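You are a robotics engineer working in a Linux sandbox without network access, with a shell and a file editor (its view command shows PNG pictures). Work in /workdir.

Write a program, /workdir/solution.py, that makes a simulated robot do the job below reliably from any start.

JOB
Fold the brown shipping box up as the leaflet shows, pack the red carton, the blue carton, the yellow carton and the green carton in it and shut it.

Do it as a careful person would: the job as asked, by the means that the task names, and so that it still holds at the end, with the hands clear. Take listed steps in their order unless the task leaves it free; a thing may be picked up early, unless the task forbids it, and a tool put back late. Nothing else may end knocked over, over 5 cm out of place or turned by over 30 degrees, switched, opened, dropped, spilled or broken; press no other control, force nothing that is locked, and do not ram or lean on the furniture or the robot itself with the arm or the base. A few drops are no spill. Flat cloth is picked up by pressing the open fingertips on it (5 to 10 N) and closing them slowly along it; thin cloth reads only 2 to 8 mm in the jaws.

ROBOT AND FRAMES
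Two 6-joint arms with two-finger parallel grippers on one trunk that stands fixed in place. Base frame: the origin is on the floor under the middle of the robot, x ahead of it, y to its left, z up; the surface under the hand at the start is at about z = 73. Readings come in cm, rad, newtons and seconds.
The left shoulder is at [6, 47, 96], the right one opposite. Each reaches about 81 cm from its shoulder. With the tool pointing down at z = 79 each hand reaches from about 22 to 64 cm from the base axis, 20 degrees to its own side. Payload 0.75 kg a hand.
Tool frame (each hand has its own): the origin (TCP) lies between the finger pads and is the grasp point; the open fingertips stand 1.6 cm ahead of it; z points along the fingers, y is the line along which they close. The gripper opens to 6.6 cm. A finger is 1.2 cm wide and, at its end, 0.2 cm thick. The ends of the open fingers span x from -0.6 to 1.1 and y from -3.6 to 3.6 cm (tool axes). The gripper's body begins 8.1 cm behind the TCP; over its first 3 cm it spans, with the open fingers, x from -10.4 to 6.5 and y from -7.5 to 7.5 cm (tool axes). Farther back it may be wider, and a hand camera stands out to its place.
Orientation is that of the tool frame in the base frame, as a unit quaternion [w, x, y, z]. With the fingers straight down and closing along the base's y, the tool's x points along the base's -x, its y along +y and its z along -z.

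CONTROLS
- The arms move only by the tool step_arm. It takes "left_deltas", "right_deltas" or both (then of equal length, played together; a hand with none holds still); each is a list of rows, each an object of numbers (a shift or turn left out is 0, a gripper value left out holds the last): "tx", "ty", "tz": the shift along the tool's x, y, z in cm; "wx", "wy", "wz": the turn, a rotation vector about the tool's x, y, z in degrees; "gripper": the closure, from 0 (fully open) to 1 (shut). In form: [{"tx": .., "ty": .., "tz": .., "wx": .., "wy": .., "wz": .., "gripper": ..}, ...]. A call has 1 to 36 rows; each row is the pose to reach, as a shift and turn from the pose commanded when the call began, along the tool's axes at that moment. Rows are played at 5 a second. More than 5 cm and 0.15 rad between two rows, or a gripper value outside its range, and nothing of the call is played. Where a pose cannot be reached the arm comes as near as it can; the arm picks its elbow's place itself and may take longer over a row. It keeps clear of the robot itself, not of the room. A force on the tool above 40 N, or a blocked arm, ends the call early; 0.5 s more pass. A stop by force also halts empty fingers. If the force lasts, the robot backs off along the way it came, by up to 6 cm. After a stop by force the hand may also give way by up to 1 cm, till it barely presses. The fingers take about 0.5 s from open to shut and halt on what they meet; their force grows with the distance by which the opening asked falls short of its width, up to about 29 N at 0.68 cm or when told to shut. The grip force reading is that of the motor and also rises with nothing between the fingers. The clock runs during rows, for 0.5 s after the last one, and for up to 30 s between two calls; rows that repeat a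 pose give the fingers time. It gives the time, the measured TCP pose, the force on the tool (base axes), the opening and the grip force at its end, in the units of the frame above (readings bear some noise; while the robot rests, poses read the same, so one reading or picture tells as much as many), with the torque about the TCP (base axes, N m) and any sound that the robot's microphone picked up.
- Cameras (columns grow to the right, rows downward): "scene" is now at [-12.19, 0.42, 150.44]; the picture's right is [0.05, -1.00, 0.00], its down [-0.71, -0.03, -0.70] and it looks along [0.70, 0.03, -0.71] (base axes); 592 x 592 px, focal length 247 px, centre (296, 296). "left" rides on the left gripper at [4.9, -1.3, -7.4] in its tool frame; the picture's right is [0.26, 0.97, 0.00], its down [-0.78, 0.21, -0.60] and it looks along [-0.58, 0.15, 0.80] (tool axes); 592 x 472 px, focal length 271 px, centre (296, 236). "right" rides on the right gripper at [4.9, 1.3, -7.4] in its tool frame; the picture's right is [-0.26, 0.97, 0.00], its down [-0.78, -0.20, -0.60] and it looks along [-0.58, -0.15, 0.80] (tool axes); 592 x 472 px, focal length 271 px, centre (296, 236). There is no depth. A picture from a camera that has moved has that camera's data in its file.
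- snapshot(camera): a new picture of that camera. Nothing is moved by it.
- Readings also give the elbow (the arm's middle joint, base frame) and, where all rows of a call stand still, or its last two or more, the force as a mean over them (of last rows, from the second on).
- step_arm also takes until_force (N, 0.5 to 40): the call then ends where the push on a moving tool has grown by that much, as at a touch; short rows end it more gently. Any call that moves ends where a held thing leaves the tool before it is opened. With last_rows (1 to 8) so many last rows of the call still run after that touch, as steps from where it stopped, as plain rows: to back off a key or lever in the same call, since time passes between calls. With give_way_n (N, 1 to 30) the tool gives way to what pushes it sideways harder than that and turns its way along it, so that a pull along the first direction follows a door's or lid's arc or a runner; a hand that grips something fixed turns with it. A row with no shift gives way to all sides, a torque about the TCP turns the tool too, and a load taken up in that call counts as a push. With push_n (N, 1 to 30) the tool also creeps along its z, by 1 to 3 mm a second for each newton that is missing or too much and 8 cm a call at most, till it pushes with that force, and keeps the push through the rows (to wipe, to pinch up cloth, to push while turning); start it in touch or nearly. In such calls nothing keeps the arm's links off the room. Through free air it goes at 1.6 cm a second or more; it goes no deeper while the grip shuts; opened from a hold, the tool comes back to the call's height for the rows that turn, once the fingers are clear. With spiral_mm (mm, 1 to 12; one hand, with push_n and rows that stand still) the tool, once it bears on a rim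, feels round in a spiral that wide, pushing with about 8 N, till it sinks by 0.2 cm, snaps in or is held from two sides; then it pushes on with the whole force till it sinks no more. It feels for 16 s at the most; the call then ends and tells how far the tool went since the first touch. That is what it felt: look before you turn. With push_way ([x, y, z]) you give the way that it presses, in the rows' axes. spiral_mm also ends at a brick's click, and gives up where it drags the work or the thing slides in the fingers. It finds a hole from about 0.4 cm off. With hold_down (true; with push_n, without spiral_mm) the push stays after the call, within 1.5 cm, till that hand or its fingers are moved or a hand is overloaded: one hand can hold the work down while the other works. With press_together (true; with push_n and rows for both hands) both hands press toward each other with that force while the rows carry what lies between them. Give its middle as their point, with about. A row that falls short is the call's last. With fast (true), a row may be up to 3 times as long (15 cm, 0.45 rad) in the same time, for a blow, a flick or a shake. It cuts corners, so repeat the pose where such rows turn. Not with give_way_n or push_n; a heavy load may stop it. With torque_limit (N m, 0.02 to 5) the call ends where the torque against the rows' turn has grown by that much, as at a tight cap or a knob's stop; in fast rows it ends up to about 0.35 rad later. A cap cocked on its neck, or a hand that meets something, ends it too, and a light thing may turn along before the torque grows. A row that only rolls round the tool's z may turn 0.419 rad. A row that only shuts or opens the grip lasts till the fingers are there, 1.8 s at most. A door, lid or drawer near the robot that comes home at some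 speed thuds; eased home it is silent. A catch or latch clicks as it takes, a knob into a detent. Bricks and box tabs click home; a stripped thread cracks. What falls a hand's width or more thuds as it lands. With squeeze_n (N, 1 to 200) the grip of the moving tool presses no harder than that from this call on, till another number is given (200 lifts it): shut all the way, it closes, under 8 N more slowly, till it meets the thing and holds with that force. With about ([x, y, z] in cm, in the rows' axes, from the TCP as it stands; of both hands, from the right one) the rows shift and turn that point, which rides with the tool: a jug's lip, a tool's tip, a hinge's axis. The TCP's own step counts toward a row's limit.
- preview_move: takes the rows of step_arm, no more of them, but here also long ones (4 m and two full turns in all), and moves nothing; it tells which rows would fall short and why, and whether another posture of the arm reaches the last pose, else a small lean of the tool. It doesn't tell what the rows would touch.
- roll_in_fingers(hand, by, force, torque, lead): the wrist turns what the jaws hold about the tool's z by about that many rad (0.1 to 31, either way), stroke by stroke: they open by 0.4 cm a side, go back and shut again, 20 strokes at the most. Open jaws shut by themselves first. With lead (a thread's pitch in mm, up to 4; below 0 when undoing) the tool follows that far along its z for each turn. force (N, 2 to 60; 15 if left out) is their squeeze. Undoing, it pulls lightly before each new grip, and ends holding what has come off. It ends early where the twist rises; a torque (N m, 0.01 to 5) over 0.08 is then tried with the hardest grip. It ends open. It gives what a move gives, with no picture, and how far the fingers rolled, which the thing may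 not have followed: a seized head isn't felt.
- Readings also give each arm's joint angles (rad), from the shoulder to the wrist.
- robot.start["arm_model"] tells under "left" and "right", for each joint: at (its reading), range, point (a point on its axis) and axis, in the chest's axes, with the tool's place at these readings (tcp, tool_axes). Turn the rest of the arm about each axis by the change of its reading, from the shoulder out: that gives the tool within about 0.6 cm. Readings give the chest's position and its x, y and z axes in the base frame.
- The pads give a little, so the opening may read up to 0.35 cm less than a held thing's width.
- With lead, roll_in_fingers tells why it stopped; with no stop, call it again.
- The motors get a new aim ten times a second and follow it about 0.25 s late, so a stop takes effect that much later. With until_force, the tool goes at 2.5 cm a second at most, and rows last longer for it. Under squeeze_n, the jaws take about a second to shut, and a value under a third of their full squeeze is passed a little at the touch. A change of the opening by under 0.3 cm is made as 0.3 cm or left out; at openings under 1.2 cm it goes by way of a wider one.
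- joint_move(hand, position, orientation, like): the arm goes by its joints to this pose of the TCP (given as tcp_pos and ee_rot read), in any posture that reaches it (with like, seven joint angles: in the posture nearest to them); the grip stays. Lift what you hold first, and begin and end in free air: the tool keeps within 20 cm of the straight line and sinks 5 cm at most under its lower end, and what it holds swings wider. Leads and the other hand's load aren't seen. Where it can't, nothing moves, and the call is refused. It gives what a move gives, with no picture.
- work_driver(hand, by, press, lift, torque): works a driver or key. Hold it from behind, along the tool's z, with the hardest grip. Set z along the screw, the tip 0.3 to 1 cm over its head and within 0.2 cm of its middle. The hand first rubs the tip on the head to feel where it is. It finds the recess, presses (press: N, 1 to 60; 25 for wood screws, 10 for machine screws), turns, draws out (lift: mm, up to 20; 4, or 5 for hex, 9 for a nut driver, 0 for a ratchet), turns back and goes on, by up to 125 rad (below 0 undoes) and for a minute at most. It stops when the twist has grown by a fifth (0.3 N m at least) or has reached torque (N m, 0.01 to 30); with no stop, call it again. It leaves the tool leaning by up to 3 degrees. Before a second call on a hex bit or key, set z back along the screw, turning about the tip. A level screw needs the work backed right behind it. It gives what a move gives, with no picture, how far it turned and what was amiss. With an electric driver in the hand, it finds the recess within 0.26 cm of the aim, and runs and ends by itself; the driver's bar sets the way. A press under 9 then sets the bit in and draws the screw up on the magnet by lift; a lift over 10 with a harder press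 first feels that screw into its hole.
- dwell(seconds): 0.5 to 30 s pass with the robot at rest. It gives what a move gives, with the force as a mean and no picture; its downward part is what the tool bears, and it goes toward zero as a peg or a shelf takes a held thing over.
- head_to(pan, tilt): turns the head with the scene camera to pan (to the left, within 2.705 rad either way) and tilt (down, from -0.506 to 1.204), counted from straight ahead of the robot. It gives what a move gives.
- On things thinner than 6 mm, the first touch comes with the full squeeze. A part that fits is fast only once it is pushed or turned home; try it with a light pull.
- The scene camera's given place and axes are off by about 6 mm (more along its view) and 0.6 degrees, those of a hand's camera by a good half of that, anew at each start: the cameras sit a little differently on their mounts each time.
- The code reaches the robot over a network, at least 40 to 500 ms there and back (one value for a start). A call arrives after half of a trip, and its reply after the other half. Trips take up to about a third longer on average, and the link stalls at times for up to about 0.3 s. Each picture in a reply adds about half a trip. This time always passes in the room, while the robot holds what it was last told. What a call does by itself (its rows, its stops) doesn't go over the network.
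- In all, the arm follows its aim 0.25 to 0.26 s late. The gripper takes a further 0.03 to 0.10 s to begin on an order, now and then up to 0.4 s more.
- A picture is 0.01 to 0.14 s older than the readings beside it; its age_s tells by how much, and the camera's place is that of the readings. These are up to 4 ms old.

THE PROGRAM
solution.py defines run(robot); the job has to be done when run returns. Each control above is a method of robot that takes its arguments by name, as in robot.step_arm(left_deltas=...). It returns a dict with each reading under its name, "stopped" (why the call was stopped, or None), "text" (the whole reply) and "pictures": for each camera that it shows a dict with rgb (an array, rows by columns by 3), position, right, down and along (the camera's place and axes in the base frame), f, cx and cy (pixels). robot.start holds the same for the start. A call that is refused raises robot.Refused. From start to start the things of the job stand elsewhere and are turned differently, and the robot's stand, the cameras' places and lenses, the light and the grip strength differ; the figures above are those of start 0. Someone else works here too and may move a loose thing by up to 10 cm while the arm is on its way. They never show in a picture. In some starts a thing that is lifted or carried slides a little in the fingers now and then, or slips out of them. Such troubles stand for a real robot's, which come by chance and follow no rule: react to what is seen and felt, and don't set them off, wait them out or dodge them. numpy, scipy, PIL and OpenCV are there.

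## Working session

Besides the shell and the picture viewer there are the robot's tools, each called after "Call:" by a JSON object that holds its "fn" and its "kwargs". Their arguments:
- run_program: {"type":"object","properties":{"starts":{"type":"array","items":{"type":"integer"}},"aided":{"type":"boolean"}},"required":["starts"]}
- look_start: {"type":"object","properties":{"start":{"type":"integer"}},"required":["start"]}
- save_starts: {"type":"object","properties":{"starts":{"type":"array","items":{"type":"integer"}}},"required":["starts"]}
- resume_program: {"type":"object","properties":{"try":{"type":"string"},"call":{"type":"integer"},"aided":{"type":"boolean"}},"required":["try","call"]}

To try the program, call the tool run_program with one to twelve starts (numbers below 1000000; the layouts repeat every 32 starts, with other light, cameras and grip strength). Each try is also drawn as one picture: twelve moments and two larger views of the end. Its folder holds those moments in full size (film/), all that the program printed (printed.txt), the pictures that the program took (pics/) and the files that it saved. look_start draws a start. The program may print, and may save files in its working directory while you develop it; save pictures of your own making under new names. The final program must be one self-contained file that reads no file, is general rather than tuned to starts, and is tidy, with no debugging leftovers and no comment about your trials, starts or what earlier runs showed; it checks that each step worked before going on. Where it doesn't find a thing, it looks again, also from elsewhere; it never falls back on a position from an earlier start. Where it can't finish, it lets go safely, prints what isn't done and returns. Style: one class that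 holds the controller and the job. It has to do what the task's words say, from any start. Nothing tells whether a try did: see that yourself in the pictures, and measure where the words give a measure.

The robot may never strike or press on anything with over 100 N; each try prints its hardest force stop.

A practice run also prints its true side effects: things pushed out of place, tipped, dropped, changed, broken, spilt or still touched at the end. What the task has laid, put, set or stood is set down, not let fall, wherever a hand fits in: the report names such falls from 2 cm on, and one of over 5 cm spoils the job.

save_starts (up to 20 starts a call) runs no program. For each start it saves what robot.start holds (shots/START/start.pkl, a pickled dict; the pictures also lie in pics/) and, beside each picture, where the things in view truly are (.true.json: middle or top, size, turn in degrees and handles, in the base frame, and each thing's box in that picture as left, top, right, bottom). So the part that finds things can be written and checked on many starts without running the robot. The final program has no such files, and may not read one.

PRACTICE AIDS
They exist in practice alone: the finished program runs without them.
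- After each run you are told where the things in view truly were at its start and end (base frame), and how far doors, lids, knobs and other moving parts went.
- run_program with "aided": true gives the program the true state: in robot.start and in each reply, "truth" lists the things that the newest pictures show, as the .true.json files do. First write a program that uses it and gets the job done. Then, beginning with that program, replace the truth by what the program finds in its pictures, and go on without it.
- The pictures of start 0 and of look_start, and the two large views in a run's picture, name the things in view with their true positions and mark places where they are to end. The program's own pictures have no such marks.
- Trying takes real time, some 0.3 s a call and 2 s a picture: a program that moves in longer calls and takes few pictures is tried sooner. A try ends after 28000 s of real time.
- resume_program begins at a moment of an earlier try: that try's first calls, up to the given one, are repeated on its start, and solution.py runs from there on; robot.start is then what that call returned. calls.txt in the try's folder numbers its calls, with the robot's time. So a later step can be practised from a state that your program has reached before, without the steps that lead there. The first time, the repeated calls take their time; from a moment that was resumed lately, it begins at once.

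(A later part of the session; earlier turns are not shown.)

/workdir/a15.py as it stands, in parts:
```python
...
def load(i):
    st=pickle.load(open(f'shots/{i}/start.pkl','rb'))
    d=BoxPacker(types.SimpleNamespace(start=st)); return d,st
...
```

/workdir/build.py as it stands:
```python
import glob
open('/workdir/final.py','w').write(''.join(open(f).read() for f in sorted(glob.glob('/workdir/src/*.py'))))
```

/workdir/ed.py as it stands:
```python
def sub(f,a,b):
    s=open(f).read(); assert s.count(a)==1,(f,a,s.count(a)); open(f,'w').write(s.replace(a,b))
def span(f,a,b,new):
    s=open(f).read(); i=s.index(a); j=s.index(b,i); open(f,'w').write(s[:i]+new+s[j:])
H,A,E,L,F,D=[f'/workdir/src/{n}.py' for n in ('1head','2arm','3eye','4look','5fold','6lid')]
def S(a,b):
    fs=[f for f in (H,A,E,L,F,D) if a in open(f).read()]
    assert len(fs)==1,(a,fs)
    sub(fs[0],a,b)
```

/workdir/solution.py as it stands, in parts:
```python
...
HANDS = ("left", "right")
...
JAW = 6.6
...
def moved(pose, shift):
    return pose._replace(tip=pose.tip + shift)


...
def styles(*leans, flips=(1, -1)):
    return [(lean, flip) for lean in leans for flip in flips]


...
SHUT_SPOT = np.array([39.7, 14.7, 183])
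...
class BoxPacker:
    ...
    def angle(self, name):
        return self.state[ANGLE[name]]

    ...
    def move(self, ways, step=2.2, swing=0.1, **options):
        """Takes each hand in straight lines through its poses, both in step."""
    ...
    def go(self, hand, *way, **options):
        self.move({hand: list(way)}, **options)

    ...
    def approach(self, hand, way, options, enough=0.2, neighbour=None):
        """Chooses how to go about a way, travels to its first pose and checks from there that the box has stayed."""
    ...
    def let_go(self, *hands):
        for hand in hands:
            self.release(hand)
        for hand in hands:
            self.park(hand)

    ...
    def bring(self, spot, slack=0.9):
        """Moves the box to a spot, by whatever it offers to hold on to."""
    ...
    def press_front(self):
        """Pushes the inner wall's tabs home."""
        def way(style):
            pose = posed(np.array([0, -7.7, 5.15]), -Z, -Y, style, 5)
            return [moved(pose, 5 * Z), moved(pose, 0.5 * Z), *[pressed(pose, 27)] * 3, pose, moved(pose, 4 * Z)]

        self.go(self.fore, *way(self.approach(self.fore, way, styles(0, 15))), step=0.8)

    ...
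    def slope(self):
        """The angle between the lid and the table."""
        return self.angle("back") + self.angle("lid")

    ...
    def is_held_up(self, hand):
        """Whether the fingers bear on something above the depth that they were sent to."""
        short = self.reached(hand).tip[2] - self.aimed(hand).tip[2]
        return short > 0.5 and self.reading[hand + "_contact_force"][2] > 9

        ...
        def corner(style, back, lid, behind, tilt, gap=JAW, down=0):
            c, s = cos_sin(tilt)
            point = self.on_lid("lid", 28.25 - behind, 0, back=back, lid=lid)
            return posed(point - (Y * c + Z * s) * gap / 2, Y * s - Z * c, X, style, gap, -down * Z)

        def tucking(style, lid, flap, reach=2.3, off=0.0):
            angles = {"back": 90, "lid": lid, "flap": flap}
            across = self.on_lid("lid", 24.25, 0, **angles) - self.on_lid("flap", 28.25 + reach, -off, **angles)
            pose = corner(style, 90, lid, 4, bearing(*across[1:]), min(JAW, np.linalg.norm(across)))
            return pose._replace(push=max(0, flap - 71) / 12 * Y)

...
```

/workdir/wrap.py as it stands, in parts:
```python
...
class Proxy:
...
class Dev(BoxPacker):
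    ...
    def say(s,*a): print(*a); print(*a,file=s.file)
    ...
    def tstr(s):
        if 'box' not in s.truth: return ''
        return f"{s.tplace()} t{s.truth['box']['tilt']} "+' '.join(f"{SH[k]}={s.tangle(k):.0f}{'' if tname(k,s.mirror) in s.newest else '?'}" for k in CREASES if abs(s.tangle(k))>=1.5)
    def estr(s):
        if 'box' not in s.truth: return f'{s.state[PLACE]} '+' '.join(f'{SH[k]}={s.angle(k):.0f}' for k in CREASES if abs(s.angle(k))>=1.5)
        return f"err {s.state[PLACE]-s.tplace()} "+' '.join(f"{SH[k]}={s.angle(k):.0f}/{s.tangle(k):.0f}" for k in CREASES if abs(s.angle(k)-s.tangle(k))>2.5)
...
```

```bash
cd /workdir; python3 - <<'E'
from ed import *
S('''            back, lid = self.angle("back"), self.angle("lid")
            high, start = (moved(corner(style, back, lid, 2, tilt), 1.2 * Y) for tilt in (20, 0))
            return [moved(high, 9 * Z), moved(start, 4.5 * Z), start,
                    *(moved(corner(style, *station), -lead * Y) for *station, lead in (
                        (65, 42, 2.3, 0, 0), (78, 50, 2.8, 0, 0.3), (87, 58, 3.4, 3, 0.6), (90, 66, 4, 8, 0.6))),
                    tucking(style, 70, 112), tucking(style, 80, 112)]
''','''            back, lid = self.angle("back"), self.angle("lid")
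            high, start = (moved(corner(style, back, lid, 2, tilt), 1.2 * Y) for tilt in (20, 0))
            stations = (65, 42, 2.3, 0, 0), (78, 50, 2.8, 0, 0.3), (87, 58, 3.4, 3, 0.6), (90, 66, 4, 8, 0.6)
            drawn = [moved(corner(style, *station), -lead * Y) for *station, lead in stations]
            above = [moved(drawn[-1], 7 * Z)] if ajar else [moved(high, 9 * Z), moved(start, 4.5 * Z), start, *drawn]
            return [*above, drawn[-1], tucking(style, 70, 112), tucking(style, 80, 112)]
''')
S('''        self.bring(SHUT_SPOT, 1.5)
        self.let_go(*HANDS)
        self.press_front()
        style = self.approach(self.fore, way, styles(0, 12))
''','''        ajar = self.slope() > 145
        if not ajar:
            self.bring(SHUT_SPOT, 1.5)
            self.let_go(*HANDS)
            self.press_front()
        style = self.approach(self.fore, way, styles(0, 12))
''')
S('''        self.go(self.fore, tucking(style, 69, 71, 2.8, 0.3), step=0.6)
        flaps = 85, 100, 112
        self.move({self.fore: [tucking(style, 70, flap) for flap in flaps],
                   self.rear: [behind(force=(flap - 71) / 12) for flap in flaps]}, step=0.3, swing=0.04)
        self.go(self.fore, tucking(style, 75, 112), tucking(style, 80, 112), step=0.4)
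        self.move({self.fore: [corner(style, 90, 80, 4, 12, JAW, 3)], self.rear: [behind()]}, step=0.5)
        self.go(self.fore, corner(style, 90, 85, 4, 6, JAW, 5), *[corner(style, 90, 90, 4, 3, JAW, 12)] * 4, step=0.5)
''','''        for most, nearer in TUCKS:
            self.go(self.fore, tucking(style, 69, 71, 2.8, 0.3), step=0.6)
            flaps = 85, 100, most
            self.move({self.fore: [tucking(style, 70, flap) for flap in flaps],
                       self.rear: [behind(-nearer, force=(flap - 71) / 12) for flap in flaps]}, step=0.3, swing=0.04)
            self.go(self.fore, tucking(style, 75, most), tucking(style, 80, most), step=0.4)
            self.move({self.fore: [corner(style, 90, 80, 4, 12, JAW, 3)], self.rear: [behind()]}, step=0.5)
            self.go(self.fore, corner(style, 90, 85, 4, 6, JAW, 5), step=0.5)
            if not self.is_held_up(self.fore):
                self.go(self.fore, *[corner(style, 90, 90, 4, 3, JAW, 12)] * 4, step=0.5)
                break
''')
S('''# Places (x, y, yaw) of the box''','''TUCKS = (112, 0), (122, 0.2), (124, 0.5)

# Places (x, y, yaw) of the box''')
E
python3 build.py; cat >> wrap.py <<'E'
def replayed(robot,n,key,do,**consts):
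    for k,v in consts.items(): setattr(final,k,v)
    d=Dev.__new__(Dev); d.n=0; d.truth={}; d.marks={}; d.out={}; d.file=open('log.txt','w',buffering=1); d.depth=0; d.stage=0; d.stop_at=None; d.newest={}
    d.__dict__.update(pickle.load(open(f'/workdir/marks_{n}.pkl','rb'))[key]); d.adrift=set(HANDS); d.reading=robot.start; d.robot=Proxy(robot,d)
    d.t0=time.time(); d.budget=900; d.spent={}; d.troubles=4
    try: do(d)
    except KeyboardInterrupt: pass
    except Exception: d.say(traceback.format_exc())
    d.say(f'end {d.n} real {time.time()-d.t0:.0f} | {d.tstr()} | {d.estr()}')
E
cat > lg.sh <<'E'
#!/bin/bash
grep -A400 '> tuck_lid' $(ls -d runs/* | tail -${1:-1} | head -1)/log.txt | grep -E '^ *(#|TROUBLE|!!|@@)' | sed -E 's/(nW|fW|nfe|ffe|nbe|fbe|fr|top|in|nwg|fwg)=[-0-9?]+ ?//g; s/ +/ /g; s/\/[0-9]+ / /g; s/R[0-9]+ \[[^]]*\] e\[[^]]*\]/R/' | cut -c1-150
E
chmod +x lg.sh
printf "import sys; sys.path.insert(0,'/workdir')\nimport wrap\ndef run(robot): wrap.replayed(robot,185,'671_scene',lambda d:(d.gauge_lid(),d.shut()))\n" > solution.py
```

```text
(no output)
```

Call:
{"fn": "resume_program", "kwargs": {"try": "098_start185", "call": 616, "aided": true}}

```text
start 185: the program ran to its end; ended at 1652 s after 41 calls; force stops 0; side effects: none; picture: runs/103_start185/film.png
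truly, at the start (base frame, cm): brown shipping box middle [33.3, -10.3, 73.1], turned -167.0 degrees; red carton middle [27.6, 36.7, 74.2], turned 128.0 degrees; brown shipping box inside top [33.4, -10.4, 73.3], turned -167.0 degrees; blue carton middle [40.2, 16.7, 74.2], turned 78.0 degrees; yellow carton middle [27.1, -48.2, 73.9], turned 104.0 degrees; green carton middle [52.6, -44.4, 74.1], turned 17.0 degrees; brown shipping box wall top middle [30.3, 2.7, 73.1], turned to -0.0 degrees (shut 90.0, open 0.0); brown shipping box front wall middle [30.9, 0.0, 73.1], turned to -0.0 degrees (shut 90.0, open 0.0); brown shipping box inner wall middle [29.6, 5.3, 73.1], turned to 0.0 degrees (shut 90.0, open 0.0); brown shipping box left front ear middle [42.6, 3.0, 73.1], turned to -0.0 degrees (shut 90.0, open 0.0); brown shipping box left side middle [45.1, -7.5, 73.1], turned to 0.0 degrees (shut 90.0, open 0.0); brown shipping box lid middle [38.1, -30.3, 73.1], turned to 0.0 degrees (shut 90.0, open 0.0); brown shipping box right lid wing middle [27.4, -33.2, 73.1], turned to 0.0 degrees (shut 90.0, open 0.0); brown shipping box right side middle [21.6, -13.1, 73.1], turned to 0.0 degrees (shut 90.0, open 0.0); brown shipping box back wall middle [35.8, -20.6, 73.1], turned to -0.0 degrees (shut 90.0, open 0.0); brown shipping box lid flap middle [40.3, -39.7, 73.1], turned to 0.0 degrees (shut 90.0, open 0.0)
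truly, at the end (base frame, cm): brown shipping box middle [40.2, 15.3, 73.1], turned -178.0 degrees; brown shipping box inside top [40.2, 15.1, 73.3], turned -178.0 degrees; brown shipping box wall top middle [39.9, 23.1, 78.0], turned to 89.6 degrees (shut 90.0, open 0.0); brown shipping box front wall middle [39.9, 23.5, 75.6], turned to 89.4 degrees (shut 90.0, open 0.0); brown shipping box inner wall middle [39.9, 22.7, 75.6], turned to 89.5 degrees (shut 90.0, open 0.0); brown shipping box lid flap middle [39.9, 22.3, 75.4], turned to 85.9 degrees (shut 90.0, open 0.0); brown shipping box right side middle [30.5, 14.9, 75.6], turned to 89.6 degrees (shut 90.0, open 0.0); brown shipping box right lid wing middle [31.1, 14.6, 75.8], turned to 95.3 degrees (shut 90.0, open 0.0); brown shipping box lid middle [40.2, 14.6, 77.6], turned to 93.9 degrees (shut 90.0, open 0.0); brown shipping box left side middle [49.8, 15.6, 75.6], turned to 89.6 degrees (shut 90.0, open 0.0); brown shipping box back wall middle [40.4, 7.1, 75.6], turned to 88.3 degrees (shut 90.0, open 0.0)
truly, parts that move: brown shipping box wall top turns from 90 (shut) to 0 (open) degrees: -0 at the start, -0 to 89.7 on the way, 89.6 at the end; brown shipping box front wall turns from 90 (shut) to 0 (open) degrees: -0 at the start, -0 to 89.6 on the way, 89.4 at the end; brown shipping box inner wall turns from 90 (shut) to 0 (open) degrees: 0 at the start, 0 to 93.3 on the way, 89.5 at the end; brown shipping box left front ear turns from 90 (shut) to 0 (open) degrees: -0 at the start, -0 to -0 on the way, -0 at the end; brown shipping box left side turns from 90 (shut) to 0 (open) degrees: 0 at the start, 0 to 89.6 on the way, 89.6 at the end; brown shipping box lid turns from 90 (shut) to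 0 (open) degrees: 0 at the start, 0 to 93.9 on the way, 93.9 at the end; brown shipping box right lid wing turns from 90 (shut) to 0 (open) degrees: 0 at the start, 0 to 95.3 on the way, 95.3 at the end; brown shipping box right side turns from 90 (shut) to 0 (open) degrees: 0 at the start, 0 to 89.6 on the way, 89.6 at the end
end 41 real 180 | [ 40.2  15.3 182. ] t0 fr=89 top=90 in=90 bk=88 lid=94 flap=86 nW=90 nbe=90? nwg=95 fW=90 fbe=90? fwg=96? | err [-0.46 -0.21  0.3 ] lid=90/94 flap=68/86
```

```bash
cd /workdir; cp final_098.py solution.py; ./lg.sh | tail -n +18 | head -40
```

```text
 #22 snap left | [ 40.3 14.8 182. ] t0 bk=42 lid=26 flap=66 
 #23 L32 [-0.01 -5.93 9.44] e[-0.01 0.07 0.1 ] F[0. 2. 4.] w6.5 | [ 40.3 14.9 182. ] t0 bk=90 lid=65 flap=66 
 #24 | [ 40.3 14.9 182. ] t0 bk=90 lid=65 flap=66 
 #25 R F[4. 4. 1.] w4.9 | [ 40.3 14.9 182. ] t0 bk=90 lid=65 flap=66 
 #26 R F[3. 2. 2.] w4.9 | [ 40.3 14.9 182. ] t0 bk=90 lid=66 flap=66 
 #27 R F[4. 5. 2.] w4.9 | [ 40.3 14.9 182. ] t0 bk=90 lid=66 flap=66 
 #28 L2 [-0.06 -5.42 9.03] e[-0.06 -0.1 0.06] F[ 2. -4. 3.] w6.0 | [ 40.3 14.9 182. ] t0 bk=90 lid=67 flap=66 
 #29 L6 [-0.07 -4.33 8.84] e[-0.07 0.06 0.31] F[-4. 0. -0.] w4.0 R F[1. 4. 1.] w4.9 | [ 40.3 14.7 182. ] t0 bk=88 lid=71 flap=101 
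 #30 L6 [-0.07 -4.73 6.44] e[-0.07 0.09 0.14] F[-1. -2. 2.] w4.0 | [ 40.3 14.7 182. ] t0 bk=88 lid=81 flap=104 
 #31 L3 [ 0.09 -6.25 6.4 ] e[ 0.09 -0.05 -0.09] F[ 4. -3. 2.] w6.6 R F[4. 3. 2.] w4.9 | [ 40.2 15.2 182. ] t0 bk=88 lid=81 flap=93 
 #32 L2 [ 0.25 -6.57 5.64] e[ 0.25 -0.18 -0.21] F[ 2. -2. 2.] w6.6 | [ 40.2 15.3 182. ] t0 bk=88 lid=87 flap=91 
 #33 L5 [ 0.48 -6.92 4.38] e[ 0.48 -0.47 -0.66] F[ 3. -3. 4.] w6.6 | [ 40.2 15.3 182. ] t0 bk=89 lid=93 flap=87 
 #34 L15 [ 0.07 -6.46 11.13] e[ 0.06 -0.01 0.09] F[ 0. -1. -3.] w6.6 R F[-4. -4. -3.] w4.9 | [ 40.2 15.3 182. ] t0 bk=88 lid=94 flap=86 
 #35 L13 [ 8.79 -18.68 19.06] e[-0.05 0.03 0.06] F[-3. 3. -0.] w6.6 | [ 40.2 15.3 182. ] t0 bk=88 lid=94 flap=86 
 #36 R F[-4. -2. -1.] w6.6 | [ 40.2 15.3 182. ] t0 bk=88? lid=94 flap=86 
 #37 | [ 40.2 15.3 182. ] t0 bk=88? lid=94 flap=86 
 #38 snap scene | [ 40.2 15.3 182. ] t0 bk=88 lid=94 flap=86 
 #39 L8 [ 8.99 -8.13 23.53] e[0.03 0.03 0.11] F[-4. 3. 2.] w6.6 | [ 40.2 15.3 182. ] t0 bk=88 lid=94 flap=86 
 #40 snap left | [ 40.2 15.3 182. ] t0 bk=88 lid=94 flap=86 
 #41 L8 [ 9.01 -18.21 19.12] e[-0. 0.08 0.12] F[-0. 1. 1.] w6.6 | [ 40.2 15.3 182. ] t0 bk=88 lid=94 flap=86 
```

```bash
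cd /workdir && ls && cat src/6lid.py
```

```text
__pycache__
a1.py
a10.py
a11.py
a12.py
a13.py
a14.py
a15.py
a16.py
a17.py
a18.py
a19.py
a2.py
a20.py
a21.py
a22.py
a23.py
a24.py
a25.py
a26.py
a27.py
a28.py
a29.py
a3.py
a30.py
a31.py
a32.py
a33.py
a34.py
a4.py
a5.py
a6.py
a7.py
a8.py
a9.py
build.py
cartons.pkl
colours.pkl
core.py
dbg_stub.py
dev.py
dry.py
dry2.py
dry3.py
e1.py
ed.py
ends.py
ends093.png
exp1.py
exp2.py
final.py
final_083.py
final_088.py
final_089.py
final_090.py
final_098.py
geo.py
job.py
job2.py
job_old.py
kin.py
lead.pkl
lg.sh
lib.py
marks_185.pkl
model.py
mont.py
off.py
pics
pnp.pkl
probe.py
px.pkl
raw.py
replay.py
runs
s1.py
s2.py
sh.py
shots
sol.sh
solution.py
spots.pkl
src
src_bak10
src_bak9
start0
summ.py
t1.py
t10.py
t11.py
t12.py
t2.py
t3.py
t4.py
t5.py
t6.py
t7.py
t8.py
t9.py
v.png
v1.py
v10.py
v11.py
v2.py
v3.py
v4.py
v5.py
v6.py
v7.py
v8.py
v9.py
vis0.py
wrap.py

    # The lid's wings and flap

    def by_faces(self, name, along, style, angle, gap=0, aside=0, away=0, **changed):
        """Jaws astride a panel of the lid that stands at an angle, their tips close to its crease."""
        panel = PANELS[name]
        rotation, shift = panel_frames(self.angles(**changed))["lid"]
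        axis, (c, s) = abs(np.cross(panel.out, Z)), cos_sin(angle)
        rising, inward = panel.out * c + Z * s, Z * c - panel.out * s
        hinge = [*panel.hinge, CARD / 2] + along * axis
        point = hinge + (0.4 if gap > 4 else 0.6) * rising - (gap / 2 - aside) * inward
        pose = posed(shift + rotation @ point, -rotation @ rising, rotation @ axis, style, gap)
        return moved(pose, -away * pose.tool[:, 2])

    def slope(self):
        """The angle between the lid and the table."""
        return self.angle("back") + self.angle("lid")

    def survey_lid(self, *creases):
        self.survey(self.rear, "back", "lid", *creases, y=15)

    def lift_lid(self):
        """Creases the back wall, so that the lid stays off the table."""
        self.hold_front(LID_SPOT)
        self.survey_lid()
        self.fork_up(self.rear, np.array([0, HALF_WIDTH, CARD / 2]), 24.05, -8.3, 6, 2, 90, 25)
        self.expect("back", 26)
        self.survey_lid()

    def fold_in_air(self, name):
        """Folds a wing or the flap of the raised lid by its faces."""
        def wing(style):
            at, start = partial(self.by_faces, name, 2.5, style), self.angle(name) + 40
            return [at(start, 4.6, 0.3, 5), at(start, 4.6, 0.3), *map(at, np.linspace(start, 133, 6)), at(133), at(108),
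                    at(85), at(85, 2.5, 1.2), at(85, 2.5, 1.2, 6)]

        def flap(style):
            at, start = partial(self.by_faces, name, 0, style), self.angle(name) + 42
            return [at(start, 4.6, 0.3, 5), at(start, 4.6, 0.3), at(start),
                    *(at(*rest, back=slope, lid=0) for slope, *rest in (
                        (8, 70), (3, 100), *[(2, 141)] * 4, (15, 110), (28, 68), (28, 68, 3, 1.5),
                        (28, 68, 3, 1.5, 6)))]

        if self.slope() < 16:
            self.lift_lid()
        self.hold_front(FOLD_SPOTS[name])
        self.survey_lid()
        way, options = (flap, styles(0, 15, 30, -15)) if name == "flap" else (wing, styles(30, 40, 20))
        poses = way(self.approach(self.rear, way, options))
        self.go(self.rear, *poses[:2])
        self.go(self.rear, poses[2], poses[2], step=0.5)
        self.expect(name, 65)
        self.go(self.rear, *poses[3:-1], step=1.2, swing=0.08)
        self.go(self.rear, poses[-1])
        self.survey_lid(name)

    def overfold_wing(self, name):
        """Bites a wing flat onto the lid, after which it leans inward enough to pass the side wall."""
        self.hold_front(SWEEP_SPOT)
        self.survey_lid()
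        self.bite(self.rear, name, 0, WING, 166)
        self.expect(name, 94, 2)
        self.expect("back", 0, 2)
        self.expect("lid", 0, 2)
        self.survey_lid(name)

    # The cartons

    def carton_grip(self, hold, place, up=0, gap=0):
        """The grip on a carton at (x, y, yaw) in the base frame; hold is (turn from its long side, lean, flip)."""
        side = about(Z, place[2] + hold[0])[:, 0]
        return self.to_box(posed(np.array([*place[:2], TABLE + 0.8 + up]), -Z, side, hold[1:], gap))

    def is_held_up(self, hand):
        """Whether the fingers bear on something above the depth that they were sent to."""
        short = self.reached(hand).tip[2] - self.aimed(hand).tip[2]
        return short > 0.5 and self.reading[hand + "_contact_force"][2] > 9

    def move_carton(self, name, goal, yaws, holds, floor=0):
        """Carries a carton, as low as the card allows, to (x, y) in the base frame and one of the yaws."""
        (length, width, thickness), before = CARTONS[name], self.cartons[name]
        hand, card = HANDS[int(before[1] < 0)], self.card_points() - TABLE * Z

        def height(place):
            return card[np.linalg.norm(card[:, :2] - place[:2], axis=1) < length / 2 + 4, 2].max(initial=2.4) + 0.8

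        def way(option):
            (hold, yaw), start = option, self.cartons[name]
            end = np.array([*goal, start[2] + (yaw - start[2] + 180) % 360 - 180])
            at, gap = partial(self.carton_grip, hold), JAW if hold[0] else width + 2.2
            release = width + 0.9 if floor else gap
            places = np.linspace(start, end, 3 + int(abs(end - start)[:2].sum() / 4))
            return [at(start, 9, gap), at(start, 0, gap), at(start), *(at(place, height(place)) for place in places),
                    at(end, floor), at(end, floor, release), at(end, 9, release)]

        def look_again():
            self.let_go(hand)
            self.find_cartons([name])

        options = [(hold, yaw) for hold in sorted(holds, key=self.failed_holds.count) for yaw in yaws]
        option = self.choose(hand, way, options, 0.15)
        self.failed_holds.append(option[0])
        self.travel(hand, way(option)[0])
        seen = self.note_cartons(self.snap(hand), [name], 0.75)
        if not seen or np.linalg.norm((self.cartons[name] - before)[:2]) > 4:
            return look_again()
        poses = way(self.choose(hand, way, options, 0.15))
        self.travel(hand, poses[0])
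        self.go(hand, poses[1])
        if self.is_held_up(hand):
            self.go(hand, poses[0])
            return look_again()
        self.go(hand, poses[2], squeeze_n=16)
        for stretch in (poses[3:4], poses[4:-3], poses[-3:-2]):
            if self.width(hand) > thickness - 0.6:
                self.go(hand, *stretch, step=1.6)
        if self.width(hand) > thickness - 0.6:
            self.go(hand, poses[-2], squeeze_n=200)
            self.go(hand, poses[-1])
            self.failed_holds.clear()
            if self.note_cartons(self.snap(hand), [name], 0.6):
                return self.park(hand)
        look_again()

    def is_aside(self, place, margin=0):
        """Whether a place is out of the area that the folding needs, and in easy reach."""
        x, y = place[:2]
        return not -38 - margin < self.mirror * y < 31 + margin and np.hypot(x - 6, abs(y) - 47) < 52 - margin

    def free_place(self, name):
        """The nearest bit of bare table out of the way, within reach of the hand on a carton's side."""
        shots, here = [self.snap("scene")], self.cartons[name]
        hand, left = HANDS[int(here[1] < 0)], np.sign(here[1])
        target = self.to_box(Pose(np.array([40, 44 * left, TABLE]), np.eye(3))).tip
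        self.take_view(hand, target, target + 36 * Z, (X, -X))
        shots.append(self.snap(hand))
        self.note_cartons(shots[-1], CARTONS)
        ring = np.array([radius * about(Z, angle)[:, 0] for radius in (2, 5, 7) for angle in range(0, 360, 30)])
        blank = self.card_points()[:, :2]

        def bare_share(shot, place):
            pixels = self.view(shot, self.state).project(ring + [*place, TABLE])
            card, rgb = (self.sample(image, pixels, 0 * pixels, np.zeros(1)) for image in (shot.card, shot.rgb))
            return np.mean((card < -0.4) | is_burnt_out(rgb))

        def cost(place):
            bare = max(bare_share(shot, place) for shot in shots)
            crowd = min(np.linalg.norm(other[:2] - place) for key, other in self.cartons.items() if key != name)
            to_card = np.linalg.norm(blank - place, axis=1).min()
            return np.linalg.norm(place - here[:2]) + 200 * (1 - bare) + 20 * max(0, 12 - crowd, 6 - to_card)

        places = [np.array([x, y * left]) for x in range(32, 53, 2) for y in range(34, 56, 2)]
        return min((place for place in places if self.is_aside(place, 3)), key=cost)

    def set_aside(self, name):
        length, width, _ = CARTONS[name]
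        turns = (0, 90, 18, -18, 72, 108) if length == width else (0, 18, -18, 32, -32) + (90,) * (length < 6)
        holds = [(degrees, *style) for degrees in turns for style in styles(0, 14, -14, 26, -26, 36, -36, 45, -45)]
        self.move_carton(name, self.free_place(name), self.cartons[name][2] + np.array([0, 50, -50]), holds)

    def make_room(self):
        self.find_cartons(CARTONS)
        for name in sorted(CARTONS, key=lambda name: -abs(self.cartons[name][1])):
            self.until(f"moving the {name} carton aside", lambda: self.is_aside(self.cartons[name]),
                       partial(self.set_aside, name), tries=5)

    def is_packed(self, name):
        """Whether the carton lies in the box, clear of the wings and the flap."""
        (origin, axes), (length, width, _), (x, y, yaw) = self.box_frame(), CARTONS[name], self.cartons[name]
        corners = prism(whole([(length / 2, -width / 2), (length / 2, width / 2)]), 0) @ about(Z, yaw).T
        return (abs((corners + [x, y, TABLE] - origin) @ axes)[:, :2] < (8.2, 6.2)).all()

    def pack(self):
        """Packs the cartons; one that cannot be packed from where it lies is first set down elsewhere."""
        def put_in(name):
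            self.observe("scene")
            self.bring(PACK_SPOT, 2)
            self.let_go(*HANDS)
            (origin, axes), (length, width, _), (x, y) = self.box_frame(), CARTONS[name], SLOTS[name]
            turns = (0, 90) if length == width else (0,)
            holds = [(degrees, *style) for style in styles(0, 12, -12, 24, -24) for degrees in turns]
            yaws = bearing(*axes[:2, 0]) + np.arange(0, 360, 90 if length == width else 180)
            self.move_carton(name, (origin + axes @ [x, -self.mirror * y, 0])[:2], yaws, holds, CARD)

        def all_packed():
            self.take_view(self.fore, 0 * Z, 34 * Z)
            seen = self.note_cartons(self.snap(self.fore), CARTONS, 0.6)
            self.park(self.fore)
            self.find_cartons(set(CARTONS) - seen)
            return all(map(self.is_packed, CARTONS))

        def pack_all():
            for name in CARTONS:
                steps = cycle((put_in, put_in, put_in, self.set_aside))
                self.until(f"packing the {name} carton", partial(self.is_packed, name), lambda: next(steps)(name),
                           tries=7)

        self.bring(PACK_SPOT)
        self.let_go(*HANDS)
        self.until("packing the cartons", all_packed, pack_all, tries=2)

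    # Shutting

    def on_lid(self, panel, y, z, **angles):
        rotation, shift = panel_frames(self.angles(**angles))[panel]
        return rotation @ [0, y, z] + shift

    def stand_lid_up(self):
        """Sweeps the lid over the box with a fingertip, which creases it, and lets it spring back upright."""
        def finger(style, back, lid, reach):
            point = self.on_lid("lid", 12.95 + reach, -0.5, back=back, lid=lid)
            under = np.array([0, -0.52, -2.04]) * (reach == LID)
            return posed(point + under, np.array([0, -0.67, -0.74]), X, style, 0)

        def sweep(style):
            poses = [finger(style, *station) for station in (
                (10, 0, LID), (30, 0, LID), (50, 0, LID), (68, 0, LID), (80, 10, 11), (88, 20, 8), (90, 35, 7),
                (90, 48, 7), (90, 58, 7), (90, 66, 7))]
            return [moved(poses[0], 3 * Y + 6 * Z), moved(poses[0], 3 * Y + Z), *poses]

        def hold(style):
            pose = posed(np.array([0, -7.8 + 0.55, 5.1]), -Z, -Y, style, 5)
            return [moved(pose, 4 * Z - 2 * Y), moved(pose, 0.5 * Z), pose, pressed(pose, 20)]

        self.hold_front(SWEEP_SPOT)
        self.survey_lid()
        style = self.approach(self.rear, sweep, styles(0, 15, -15))
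        poses, grip = sweep(style), self.aimed(self.fore)
        self.go(self.fore, pressed(grip, 0), swung(pressed(grip, 3), -8.3 * Y, X, 8), swing=0.03)
        self.go(self.rear, *poses[1:3])
        self.move({self.fore: [pressed(grip, 0), grip], self.rear: poses[3:4]}, swing=0.03)
        self.expect("back", 28, 2)
        self.let_go(self.fore)
        self.go(self.fore, *hold(self.approach(self.fore, hold, styles(45, 38, 30), 0.15)), step=1)
        self.go(self.rear, *poses[4:], step=1)
        self.expect("back", 50)
        self.expect("lid", 36)
        self.go(self.rear, *poses[-2:5:-1], finger(style, 60, 30, 11), finger(style, 45, 25, 13), step=1.2)
        self.go(self.rear, moved(self.aimed(self.rear), 5 * Y + 2 * Z))
        self.let_go(*HANDS)
        self.gauge_lid()

    def gauge_lid(self):
        """Measures the back wall and the lid from the side."""
        self.loosen(PLACE, (0.6, 0.6, 2))
        self.observe("scene", "back", "lid", "flap")
        self.take_view(self.fore, np.array([0, 5, 6]), np.array([14, -14, 30]), (X - Y, -Y, X))
        if not self.observe(self.fore, "back", "lid", "flap"):
            raise RuntimeError("the lid is not seen")
        self.park(self.fore)

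    def tuck_lid(self):
        """The fore hand takes the lid's front corner in its jaws, draws it down and tucks the flap in."""
        def corner(style, back, lid, behind, tilt, gap=JAW, down=0):
            c, s = cos_sin(tilt)
            point = self.on_lid("lid", 28.25 - behind, 0, back=back, lid=lid)
            return posed(point - (Y * c + Z * s) * gap / 2, Y * s - Z * c, X, style, gap, -down * Z)

        def tucking(style, lid, flap, reach=2.3, off=0.0):
            angles = {"back": 90, "lid": lid, "flap": flap}
            across = self.on_lid("lid", 24.25, 0, **angles) - self.on_lid("flap", 28.25 + reach, -off, **angles)
            pose = corner(style, 90, lid, 4, bearing(*across[1:]), min(JAW, np.linalg.norm(across)))
            return pose._replace(push=max(0, flap - 71) / 12 * Y)

        def way(style):
            back, lid = self.angle("back"), self.angle("lid")
            high, start = (moved(corner(style, back, lid, 2, tilt), 1.2 * Y) for tilt in (20, 0))
            stations = (65, 42, 2.3, 0, 0), (78, 50, 2.8, 0, 0.3), (87, 58, 3.4, 3, 0.6), (90, 66, 4, 8, 0.6)
            drawn = [moved(corner(style, *station), -lead * Y) for *station, lead in stations]
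            above = [moved(drawn[-1], 7 * Z)] if ajar else [moved(high, 9 * Z), moved(start, 4.5 * Z), start, *drawn]
            return [*above, drawn[-1], tucking(style, 70, 112), tucking(style, 80, 112)]

        def backstop(style, off=0, up=0, force=0):
            return posed(np.array([0, 8.3 + 0.8 + off, 3.2 + up]), -Z, Y, style, 5, -force * Y)

        ajar = self.slope() > 145
        if not ajar:
            self.bring(SHUT_SPOT, 1.5)
            self.let_go(*HANDS)
            self.press_front()
        style = self.approach(self.fore, way, styles(0, 12))
        self.go(self.fore, *way(style)[:-2], step=1.2)
        self.expect("back", 86)
        self.expect("lid", 68)
        behind = partial(backstop, self.choose(self.rear, lambda style: [backstop(style, 3, 4), backstop(style)],
                                               styles(45, 55, 25), 0.15))
        self.travel(self.rear, behind(3, 4))
        self.go(self.rear, behind(1), behind(), step=0.8)
        for most, nearer in TUCKS:
            self.go(self.fore, tucking(style, 69, 71, 2.8, 0.3), step=0.6)
            flaps = 85, 100, most
            self.move({self.fore: [tucking(style, 70, flap) for flap in flaps],
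                       self.rear: [behind(-nearer, force=(flap - 71) / 12) for flap in flaps]}, step=0.3, swing=0.04)
            self.go(self.fore, tucking(style, 75, most), tucking(style, 80, most), step=0.4)
            self.move({self.fore: [corner(style, 90, 80, 4, 12, JAW, 3)], self.rear: [behind()]}, step=0.5)
            self.go(self.fore, corner(style, 90, 85, 4, 6, JAW, 5), step=0.5)
            if not self.is_held_up(self.fore):
                self.go(self.fore, *[corner(style, 90, 90, 4, 3, JAW, 12)] * 4, step=0.5)
                break
        self.move({self.fore: [corner(style, 90, 90, 4, 3), moved(corner(style, 90, 90, 4, 3), 6 * Z)],
                   self.rear: [behind(3, 4)]}, step=0.8)
        for name in ("back", "lid", "flap"):
            self.expect(name, 89, 3)
        self.let_go(*HANDS)
        self.wait(3)
        self.gauge_lid()

    # The job

    def fold_side_walls(self):
        self.raise_side_wall("near wall", FLAT_SPOT, partial(self.start_near_wall, cycle((-1.7, -2.3, -1.2))))
        self.raise_side_wall("far wall", WALL_SPOT, self.start_far_wall)

    def fold_ears(self):
        for name in EARS:
            self.until(f"folding the {name}", lambda: self.angle(name) > 70, partial(self.twist_ear, name), name)

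    def fold_lid_panels(self):
        for name in FOLD_SPOTS:
            self.until(f"folding the {name}", lambda: self.angle(name) > 45, partial(self.fold_in_air, name),
                       "back", "lid", name)
        for name in ("near wing", "far wing"):
            self.until(f"bending the {name} in", lambda: self.angle(name) > 85, partial(self.overfold_wing, name),
                       "back", "lid", name)

    def shut(self):
        self.until("shutting the lid", lambda: self.slope() > 174,
                   lambda: self.stand_lid_up() if self.slope() < 52 else self.tuck_lid(), "back", "lid", tries=6)

    def stages(self):
        return [("making room", self.make_room), ("raising the side walls", self.fold_side_walls),
                ("folding the ears in", self.fold_ears), ("rolling the front wall", self.close_front),
                ("folding the wings and the flap", self.fold_lid_panels), ("packing the cartons", self.pack),
                ("shutting the lid", self.shut)]

    def work(self):
        stages = self.stages()
        try:
            self.calibrate()
            while stages:
                name, stage = stages[0]
                finished = []
                self.until(name, lambda: finished, lambda: finished.append(stage()), tries=2)
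                stages.pop(0)
            print("The box is folded, packed and shut.")
        except RuntimeError as trouble:
            print(f"Stopped, as {trouble}. Not done: {', '.join(name for name, _ in stages)}.")
        for hand in HANDS:
            try:
                self.let_go(hand)
            except RuntimeError as trouble:
                print(f"The {hand} hand could not be cleared away: {trouble}.")


def run(robot):
    BoxPacker(robot).work()
```

```bash
cd /workdir && diff final_098.py final.py; cat wrap.py; cat lg.sh; cat ends.py; cmp solution.py final_098.py
```

```text
221a222,223
> TUCKS = (112, 0), (122, 0.2), (124, 0.5)
> 
1722,1725c1724,1727
<             return [moved(high, 9 * Z), moved(start, 4.5 * Z), start,
<                     *(moved(corner(style, *station), -lead * Y) for *station, lead in (
<                         (65, 42, 2.3, 0, 0), (78, 50, 2.8, 0, 0.3), (87, 58, 3.4, 3, 0.6), (90, 66, 4, 8, 0.6))),
<                     tucking(style, 70, 112), tucking(style, 80, 112)]
---
>             stations = (65, 42, 2.3, 0, 0), (78, 50, 2.8, 0, 0.3), (87, 58, 3.4, 3, 0.6), (90, 66, 4, 8, 0.6)
>             drawn = [moved(corner(style, *station), -lead * Y) for *station, lead in stations]
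>             above = [moved(drawn[-1], 7 * Z)] if ajar else [moved(high, 9 * Z), moved(start, 4.5 * Z), start, *drawn]
>             return [*above, drawn[-1], tucking(style, 70, 112), tucking(style, 80, 112)]
1730,1732c1732,1736
<         self.bring(SHUT_SPOT, 1.5)
<         self.let_go(*HANDS)
<         self.press_front()
---
>         ajar = self.slope() > 145
>         if not ajar:
>             self.bring(SHUT_SPOT, 1.5)
>             self.let_go(*HANDS)
>             self.press_front()
1741,1747c1745,1755
<         self.go(self.fore, tucking(style, 69, 71, 2.8, 0.3), step=0.6)
<         flaps = 85, 100, 112
<         self.move({self.fore: [tucking(style, 70, flap) for flap in flaps],
<                    self.rear: [behind(force=(flap - 71) / 12) for flap in flaps]}, step=0.3, swing=0.04)
<         self.go(self.fore, tucking(style, 75, 112), tucking(style, 80, 112), step=0.4)
<         self.move({self.fore: [corner(style, 90, 80, 4, 12, JAW, 3)], self.rear: [behind()]}, step=0.5)
<         self.go(self.fore, corner(style, 90, 85, 4, 6, JAW, 5), *[corner(style, 90, 90, 4, 3, JAW, 12)] * 4, step=0.5)
---
>         for most, nearer in TUCKS:
>             self.go(self.fore, tucking(style, 69, 71, 2.8, 0.3), step=0.6)
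>             flaps = 85, 100, most
>             self.move({self.fore: [tucking(style, 70, flap) for flap in flaps],
>                        self.rear: [behind(-nearer, force=(flap - 71) / 12) for flap in flaps]}, step=0.3, swing=0.04)
>             self.go(self.fore, tucking(style, 75, most), tucking(style, 80, most), step=0.4)
>             self.move({self.fore: [corner(style, 90, 80, 4, 12, JAW, 3)], self.rear: [behind()]}, step=0.5)
>             self.go(self.fore, corner(style, 90, 85, 4, 6, JAW, 5), step=0.5)
>             if not self.is_held_up(self.fore):
>                 self.go(self.fore, *[corner(style, 90, 90, 4, 3, JAW, 12)] * 4, step=0.5)
>                 break
"""Development wrapper: logs estimates against the truth, saves checkpoints."""
import copy,pickle,sys,time,traceback,os
import numpy as np
import final
from final import *
np.set_printoptions(precision=2,suppress=True,linewidth=200)
SH={'near wall':'nW','far wall':'fW','near front ear':'nfe','far front ear':'ffe','near back ear':'nbe','far back ear':'fbe','front':'fr','top':'top','inner':'in','back':'bk','lid':'lid','flap':'flap','near wing':'nwg','far wing':'fwg'}
def tname(name,m):
    side={'near':'right','far':'left'} if m>0 else {'near':'left','far':'right'}
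    w=name.split()
    if w[0] in side: return side[w[0]]+' '+{'wall':'side','wing':'lid wing'}.get(w[1],' '.join(w[1:]))
    return {'front':'front wall','top':'wall top','inner':'inner wall','back':'back wall','lid':'lid','flap':'lid flap'}[name]
class Proxy:
    def __init__(s,robot,d): s.robot=robot; s.d=d; s.start=robot.start; s.Refused=robot.Refused
    def __getattr__(s,name):
        f=getattr(s.robot,name)
        def call(**k):
            if time.time()-s.d.t0>s.d.budget: raise KeyboardInterrupt
            s.d.n+=1; t=time.time(); r=f(**k); s.d.spent[name]=s.d.spent.get(name,0)+np.array([1,time.time()-t]); s.d.after(name,k,r); return r
        return call
SKIP=('robot','out','marks','file','depth','shots','stop_at','t0','budget','spent','troubles')
class Dev(BoxPacker):
    def __init__(s,robot,src=None):
        s.n=0; s.truth={}; s.marks={}; s.out={}; s.file=open('log.txt','w',buffering=1); s.depth=0; s.stage=0; s.stop_at=None; s.newest={}
        if robot.start['time']>.1:
            old=pickle.load(open(f'/workdir/runs/{src}/marks.pkl','rb'))
            n=max(k for k,v in old['out'].items() if v['time']<=robot.start['time']+.02)
            s.marks={k:v for k,v in old['marks'].items() if k<=n}; s.out={k:v for k,v in old['out'].items() if k<=n}
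            s.adrift=set(HANDS); s.clicks=0; s.locked=(); s.__dict__.update(copy.deepcopy(s.marks[n])); s.robot=Proxy(robot,s); s.n=n; s.say(f'resumed {src} at {n} stage {s.stage}')
        else:
            s.take(robot.start); BoxPacker.__init__(s,Proxy(robot,s))
    def say(s,*a): print(*a); print(*a,file=s.file)
    def note(s,*a): print(' '*s.depth+' '.join(map(str,a)),file=s.file)
    def mark(s):
        s.reading={k:v for k,v in s.reading.items() if k not in('pictures','truth','arm_model')}
        s.marks[s.n]=copy.deepcopy({k:v for k,v in s.__dict__.items() if k not in SKIP and not callable(v)})
    def take(s,r):
        s.newest={t['name'].replace('brown shipping box','').strip() or 'box':t for t in r.get('truth') or []}
        s.truth.update(s.newest)
    def tplace(s):
        b=s.truth['box']; return np.array([b['centre'][0],s.mirror*b['centre'][1],(b['yaw'] if s.mirror>0 else 180-b['yaw'])%360])
    def tangle(s,k): return s.truth.get(tname(k,s.mirror),{}).get('now',np.nan)
    def tstr(s):
        if 'box' not in s.truth: return ''
        return f"{s.tplace()} t{s.truth['box']['tilt']} "+' '.join(f"{SH[k]}={s.tangle(k):.0f}{'' if tname(k,s.mirror) in s.newest else '?'}" for k in CREASES if abs(s.tangle(k))>=1.5)
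    def estr(s):
        if 'box' not in s.truth: return f'{s.state[PLACE]} '+' '.join(f'{SH[k]}={s.angle(k):.0f}' for k in CREASES if abs(s.angle(k))>=1.5)
        return f"err {s.state[PLACE]-s.tplace()} "+' '.join(f"{SH[k]}={s.angle(k):.0f}/{s.tangle(k):.0f}" for k in CREASES if abs(s.angle(k)-s.tangle(k))>2.5)
    def after(s,name,k,r):
        s.take(r); o=f'#{s.n} '
        s.out[s.n]=dict(time=r['time'] if 'time' in r else np.nan,name=name,truth=s.newest,reading={a:b for a,b in r.items() if a not in('pictures','truth','text')},
                        args={a:b for a,b in k.items() if 'deltas' not in a})
        odd=[l for l in r['text'].split('\n') if l and not l.startswith(('time','left_','right_','chest','head','left joints','right joints','truth','stops so far','stopped in'))]
        if name=='snapshot': o+='snap '+k['camera']; odd=[]
        else:
            old=s.reading; s.reading=r
            for h in HANDS:
                if h+'_deltas' in k:
                    p=s.reached(h); o+=f"{h[0].upper()}{len(k[h+'_deltas'])} {p.tip} e{p.tip-s.aimed(h).tip} F{(np.array(r[h+'_contact_force'])@s.box_frame()[1]).round(0)} w{p.gap:.1f}/{r[h+'_finger_force']:.0f} "
            s.reading=old
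        s.note(o,'|',s.tstr())
        if odd or r.get('stopped'): s.note('  !!',s.n,(r.get('stopped') or '')[:150],odd)
    def play(s,*a,**k): s.mark(); return BoxPacker.play(s,*a,**k)
    def snap(s,*a): s.mark(); return BoxPacker.snap(s,*a)
    def wait(s,*a): s.mark(); return BoxPacker.wait(s,*a)
    def match_box(s,shot,state):
        f=BoxPacker.match_box(s,shot,state); s.note(f'  fit {shot.name} {f.support}/{f.conflict} d{f.state[PLACE]-s.state[PLACE]} dq{abs(f.state[:12]-s.state[:12]).max()*57.3:.2f}'); return f
    def accept(s,f): BoxPacker.accept(s,f); s.note('  ->',s.estr())
    def choose(s,hand,way,options,enough=.2,neighbour=None):
        o=BoxPacker.choose(s,hand,way,options,enough,neighbour)
        if not isinstance(o,Pose): s.note('  option',o,round(s.room(hand,way(o),neighbour),2))
        return o
    def spot_carton(s,shot,name):
        o,p=BoxPacker.spot_carton(s,shot,name); t=s.truth.get(name+' carton')
        if p is not None: s.note(f'  {name} {o:.2f} {p}',*([f"true {t['centre']} {t['yaw']} t{t['tilt']}"] if t else []))
        return o,p
    def until(s,aim,done,step,*a,**k):
        def step2():
            if s.stop_at and s.stop_at in aim: raise KeyboardInterrupt
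            s.note(f'@@ {s.n} {aim} | {s.estr()}')
            try: step()
            except RuntimeError as e: s.note('TROUBLE',e,[f.name for f in traceback.extract_tb(e.__traceback__) if f.name not in('traced','step2')]); s.troubles-=1; print('TROUBLE',s.n,str(e)[:90]); raise (e if s.troubles>0 else KeyboardInterrupt)
        return BoxPacker.until(s,aim,done,step2,*a,**k)
    def calibrate(s):
        if s.n==0: BoxPacker.calibrate(s)
    def stages(s):
        def staged(k,name,f):
            def g():
                s.stage=k
                if s.stop_at and s.stop_at in name: raise KeyboardInterrupt
                s.say(f"== {s.n} {name} t={s.reading['time']:.0f} real {time.time()-s.t0:.0f} | {s.tstr()}"); f()
            return name,g
        return [staged(k,*st) for k,st in enumerate(BoxPacker.stages(s))][s.stage:]
    def save(s): s.mark(); pickle.dump(dict(marks=s.marks,out=s.out),open('marks.pkl','wb'))
def trace(name):
    f=getattr(BoxPacker,name)
    def traced(s,*a,**k):
        s.note('>',name,*[x for x in a if isinstance(x,(str,int,float,np.ndarray))]); s.depth+=1
        try: return f(s,*a,**k)
        finally: s.depth-=1
    setattr(Dev,name,traced)
for name in vars(BoxPacker):
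    if name in 'ease_wall survey approach hold_down grip_wall slide drag carry bite pinch start_near_wall start_far_wall twist_ear fork_up crease_front roll_front seat_tabs press_front lift_lid fold_in_air overfold_wing move_carton find_cartons stand_lid_up gauge_lid tuck_lid let_go free_place'.split(): trace(name)
def run(robot,src=None,stop=None,do=None,budget=3000,troubles=99):
    d=Dev(robot,src); d.stop_at=stop; d.t0=time.time(); d.budget=budget; d.spent={}; d.troubles=troubles
    try: (do or Dev.work)(d)
    except KeyboardInterrupt: pass
    except Exception: d.say(traceback.format_exc())
    finally: d.say(f'end {d.n} real {time.time()-d.t0:.0f} cpu {time.process_time():.0f} {d.spent} | {d.tstr()} | {d.estr()}'); d.save()
def replayed(robot,n,key,do,**consts):
    for k,v in consts.items(): setattr(final,k,v)
    d=Dev.__new__(Dev); d.n=0; d.truth={}; d.marks={}; d.out={}; d.file=open('log.txt','w',buffering=1); d.depth=0; d.stage=0; d.stop_at=None; d.newest={}
    d.__dict__.update(pickle.load(open(f'/workdir/marks_{n}.pkl','rb'))[key]); d.adrift=set(HANDS); d.reading=robot.start; d.robot=Proxy(robot,d)
    d.t0=time.time(); d.budget=900; d.spent={}; d.troubles=4
    try: do(d)
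    except KeyboardInterrupt: pass
    except Exception: d.say(traceback.format_exc())
    d.say(f'end {d.n} real {time.time()-d.t0:.0f} | {d.tstr()} | {d.estr()}')
#!/bin/bash
grep -A400 '> tuck_lid' $(ls -d runs/* | tail -${1:-1} | head -1)/log.txt | grep -E '^ *(#|TROUBLE|!!|@@)' | sed -E 's/(nW|fW|nfe|ffe|nbe|fbe|fr|top|in|nwg|fwg)=[-0-9?]+ ?//g; s/ +/ /g; s/\/[0-9]+ / /g; s/R[0-9]+ \[[^]]*\] e\[[^]]*\]/R/' | cut -c1-150
import sys,glob,os
from off import *
ims=[]
for r in sorted(glob.glob(f'runs/{sys.argv[1]}_start*')):
    fs=sorted(glob.glob(r+'/pics/*.png'),key=lambda f:int(os.path.basename(f).split('_')[0]))
    hand=[f for f in fs if 'scene' not in f][-1]
    im=np.array(Image.open(hand).convert('RGB'))[:340,90:500].copy(); cv2.putText(im,r.split('start')[1],(5,24),0,.9,(255,0,255),2); ims.append(im)
sheet(ims,'v.png',4)
```

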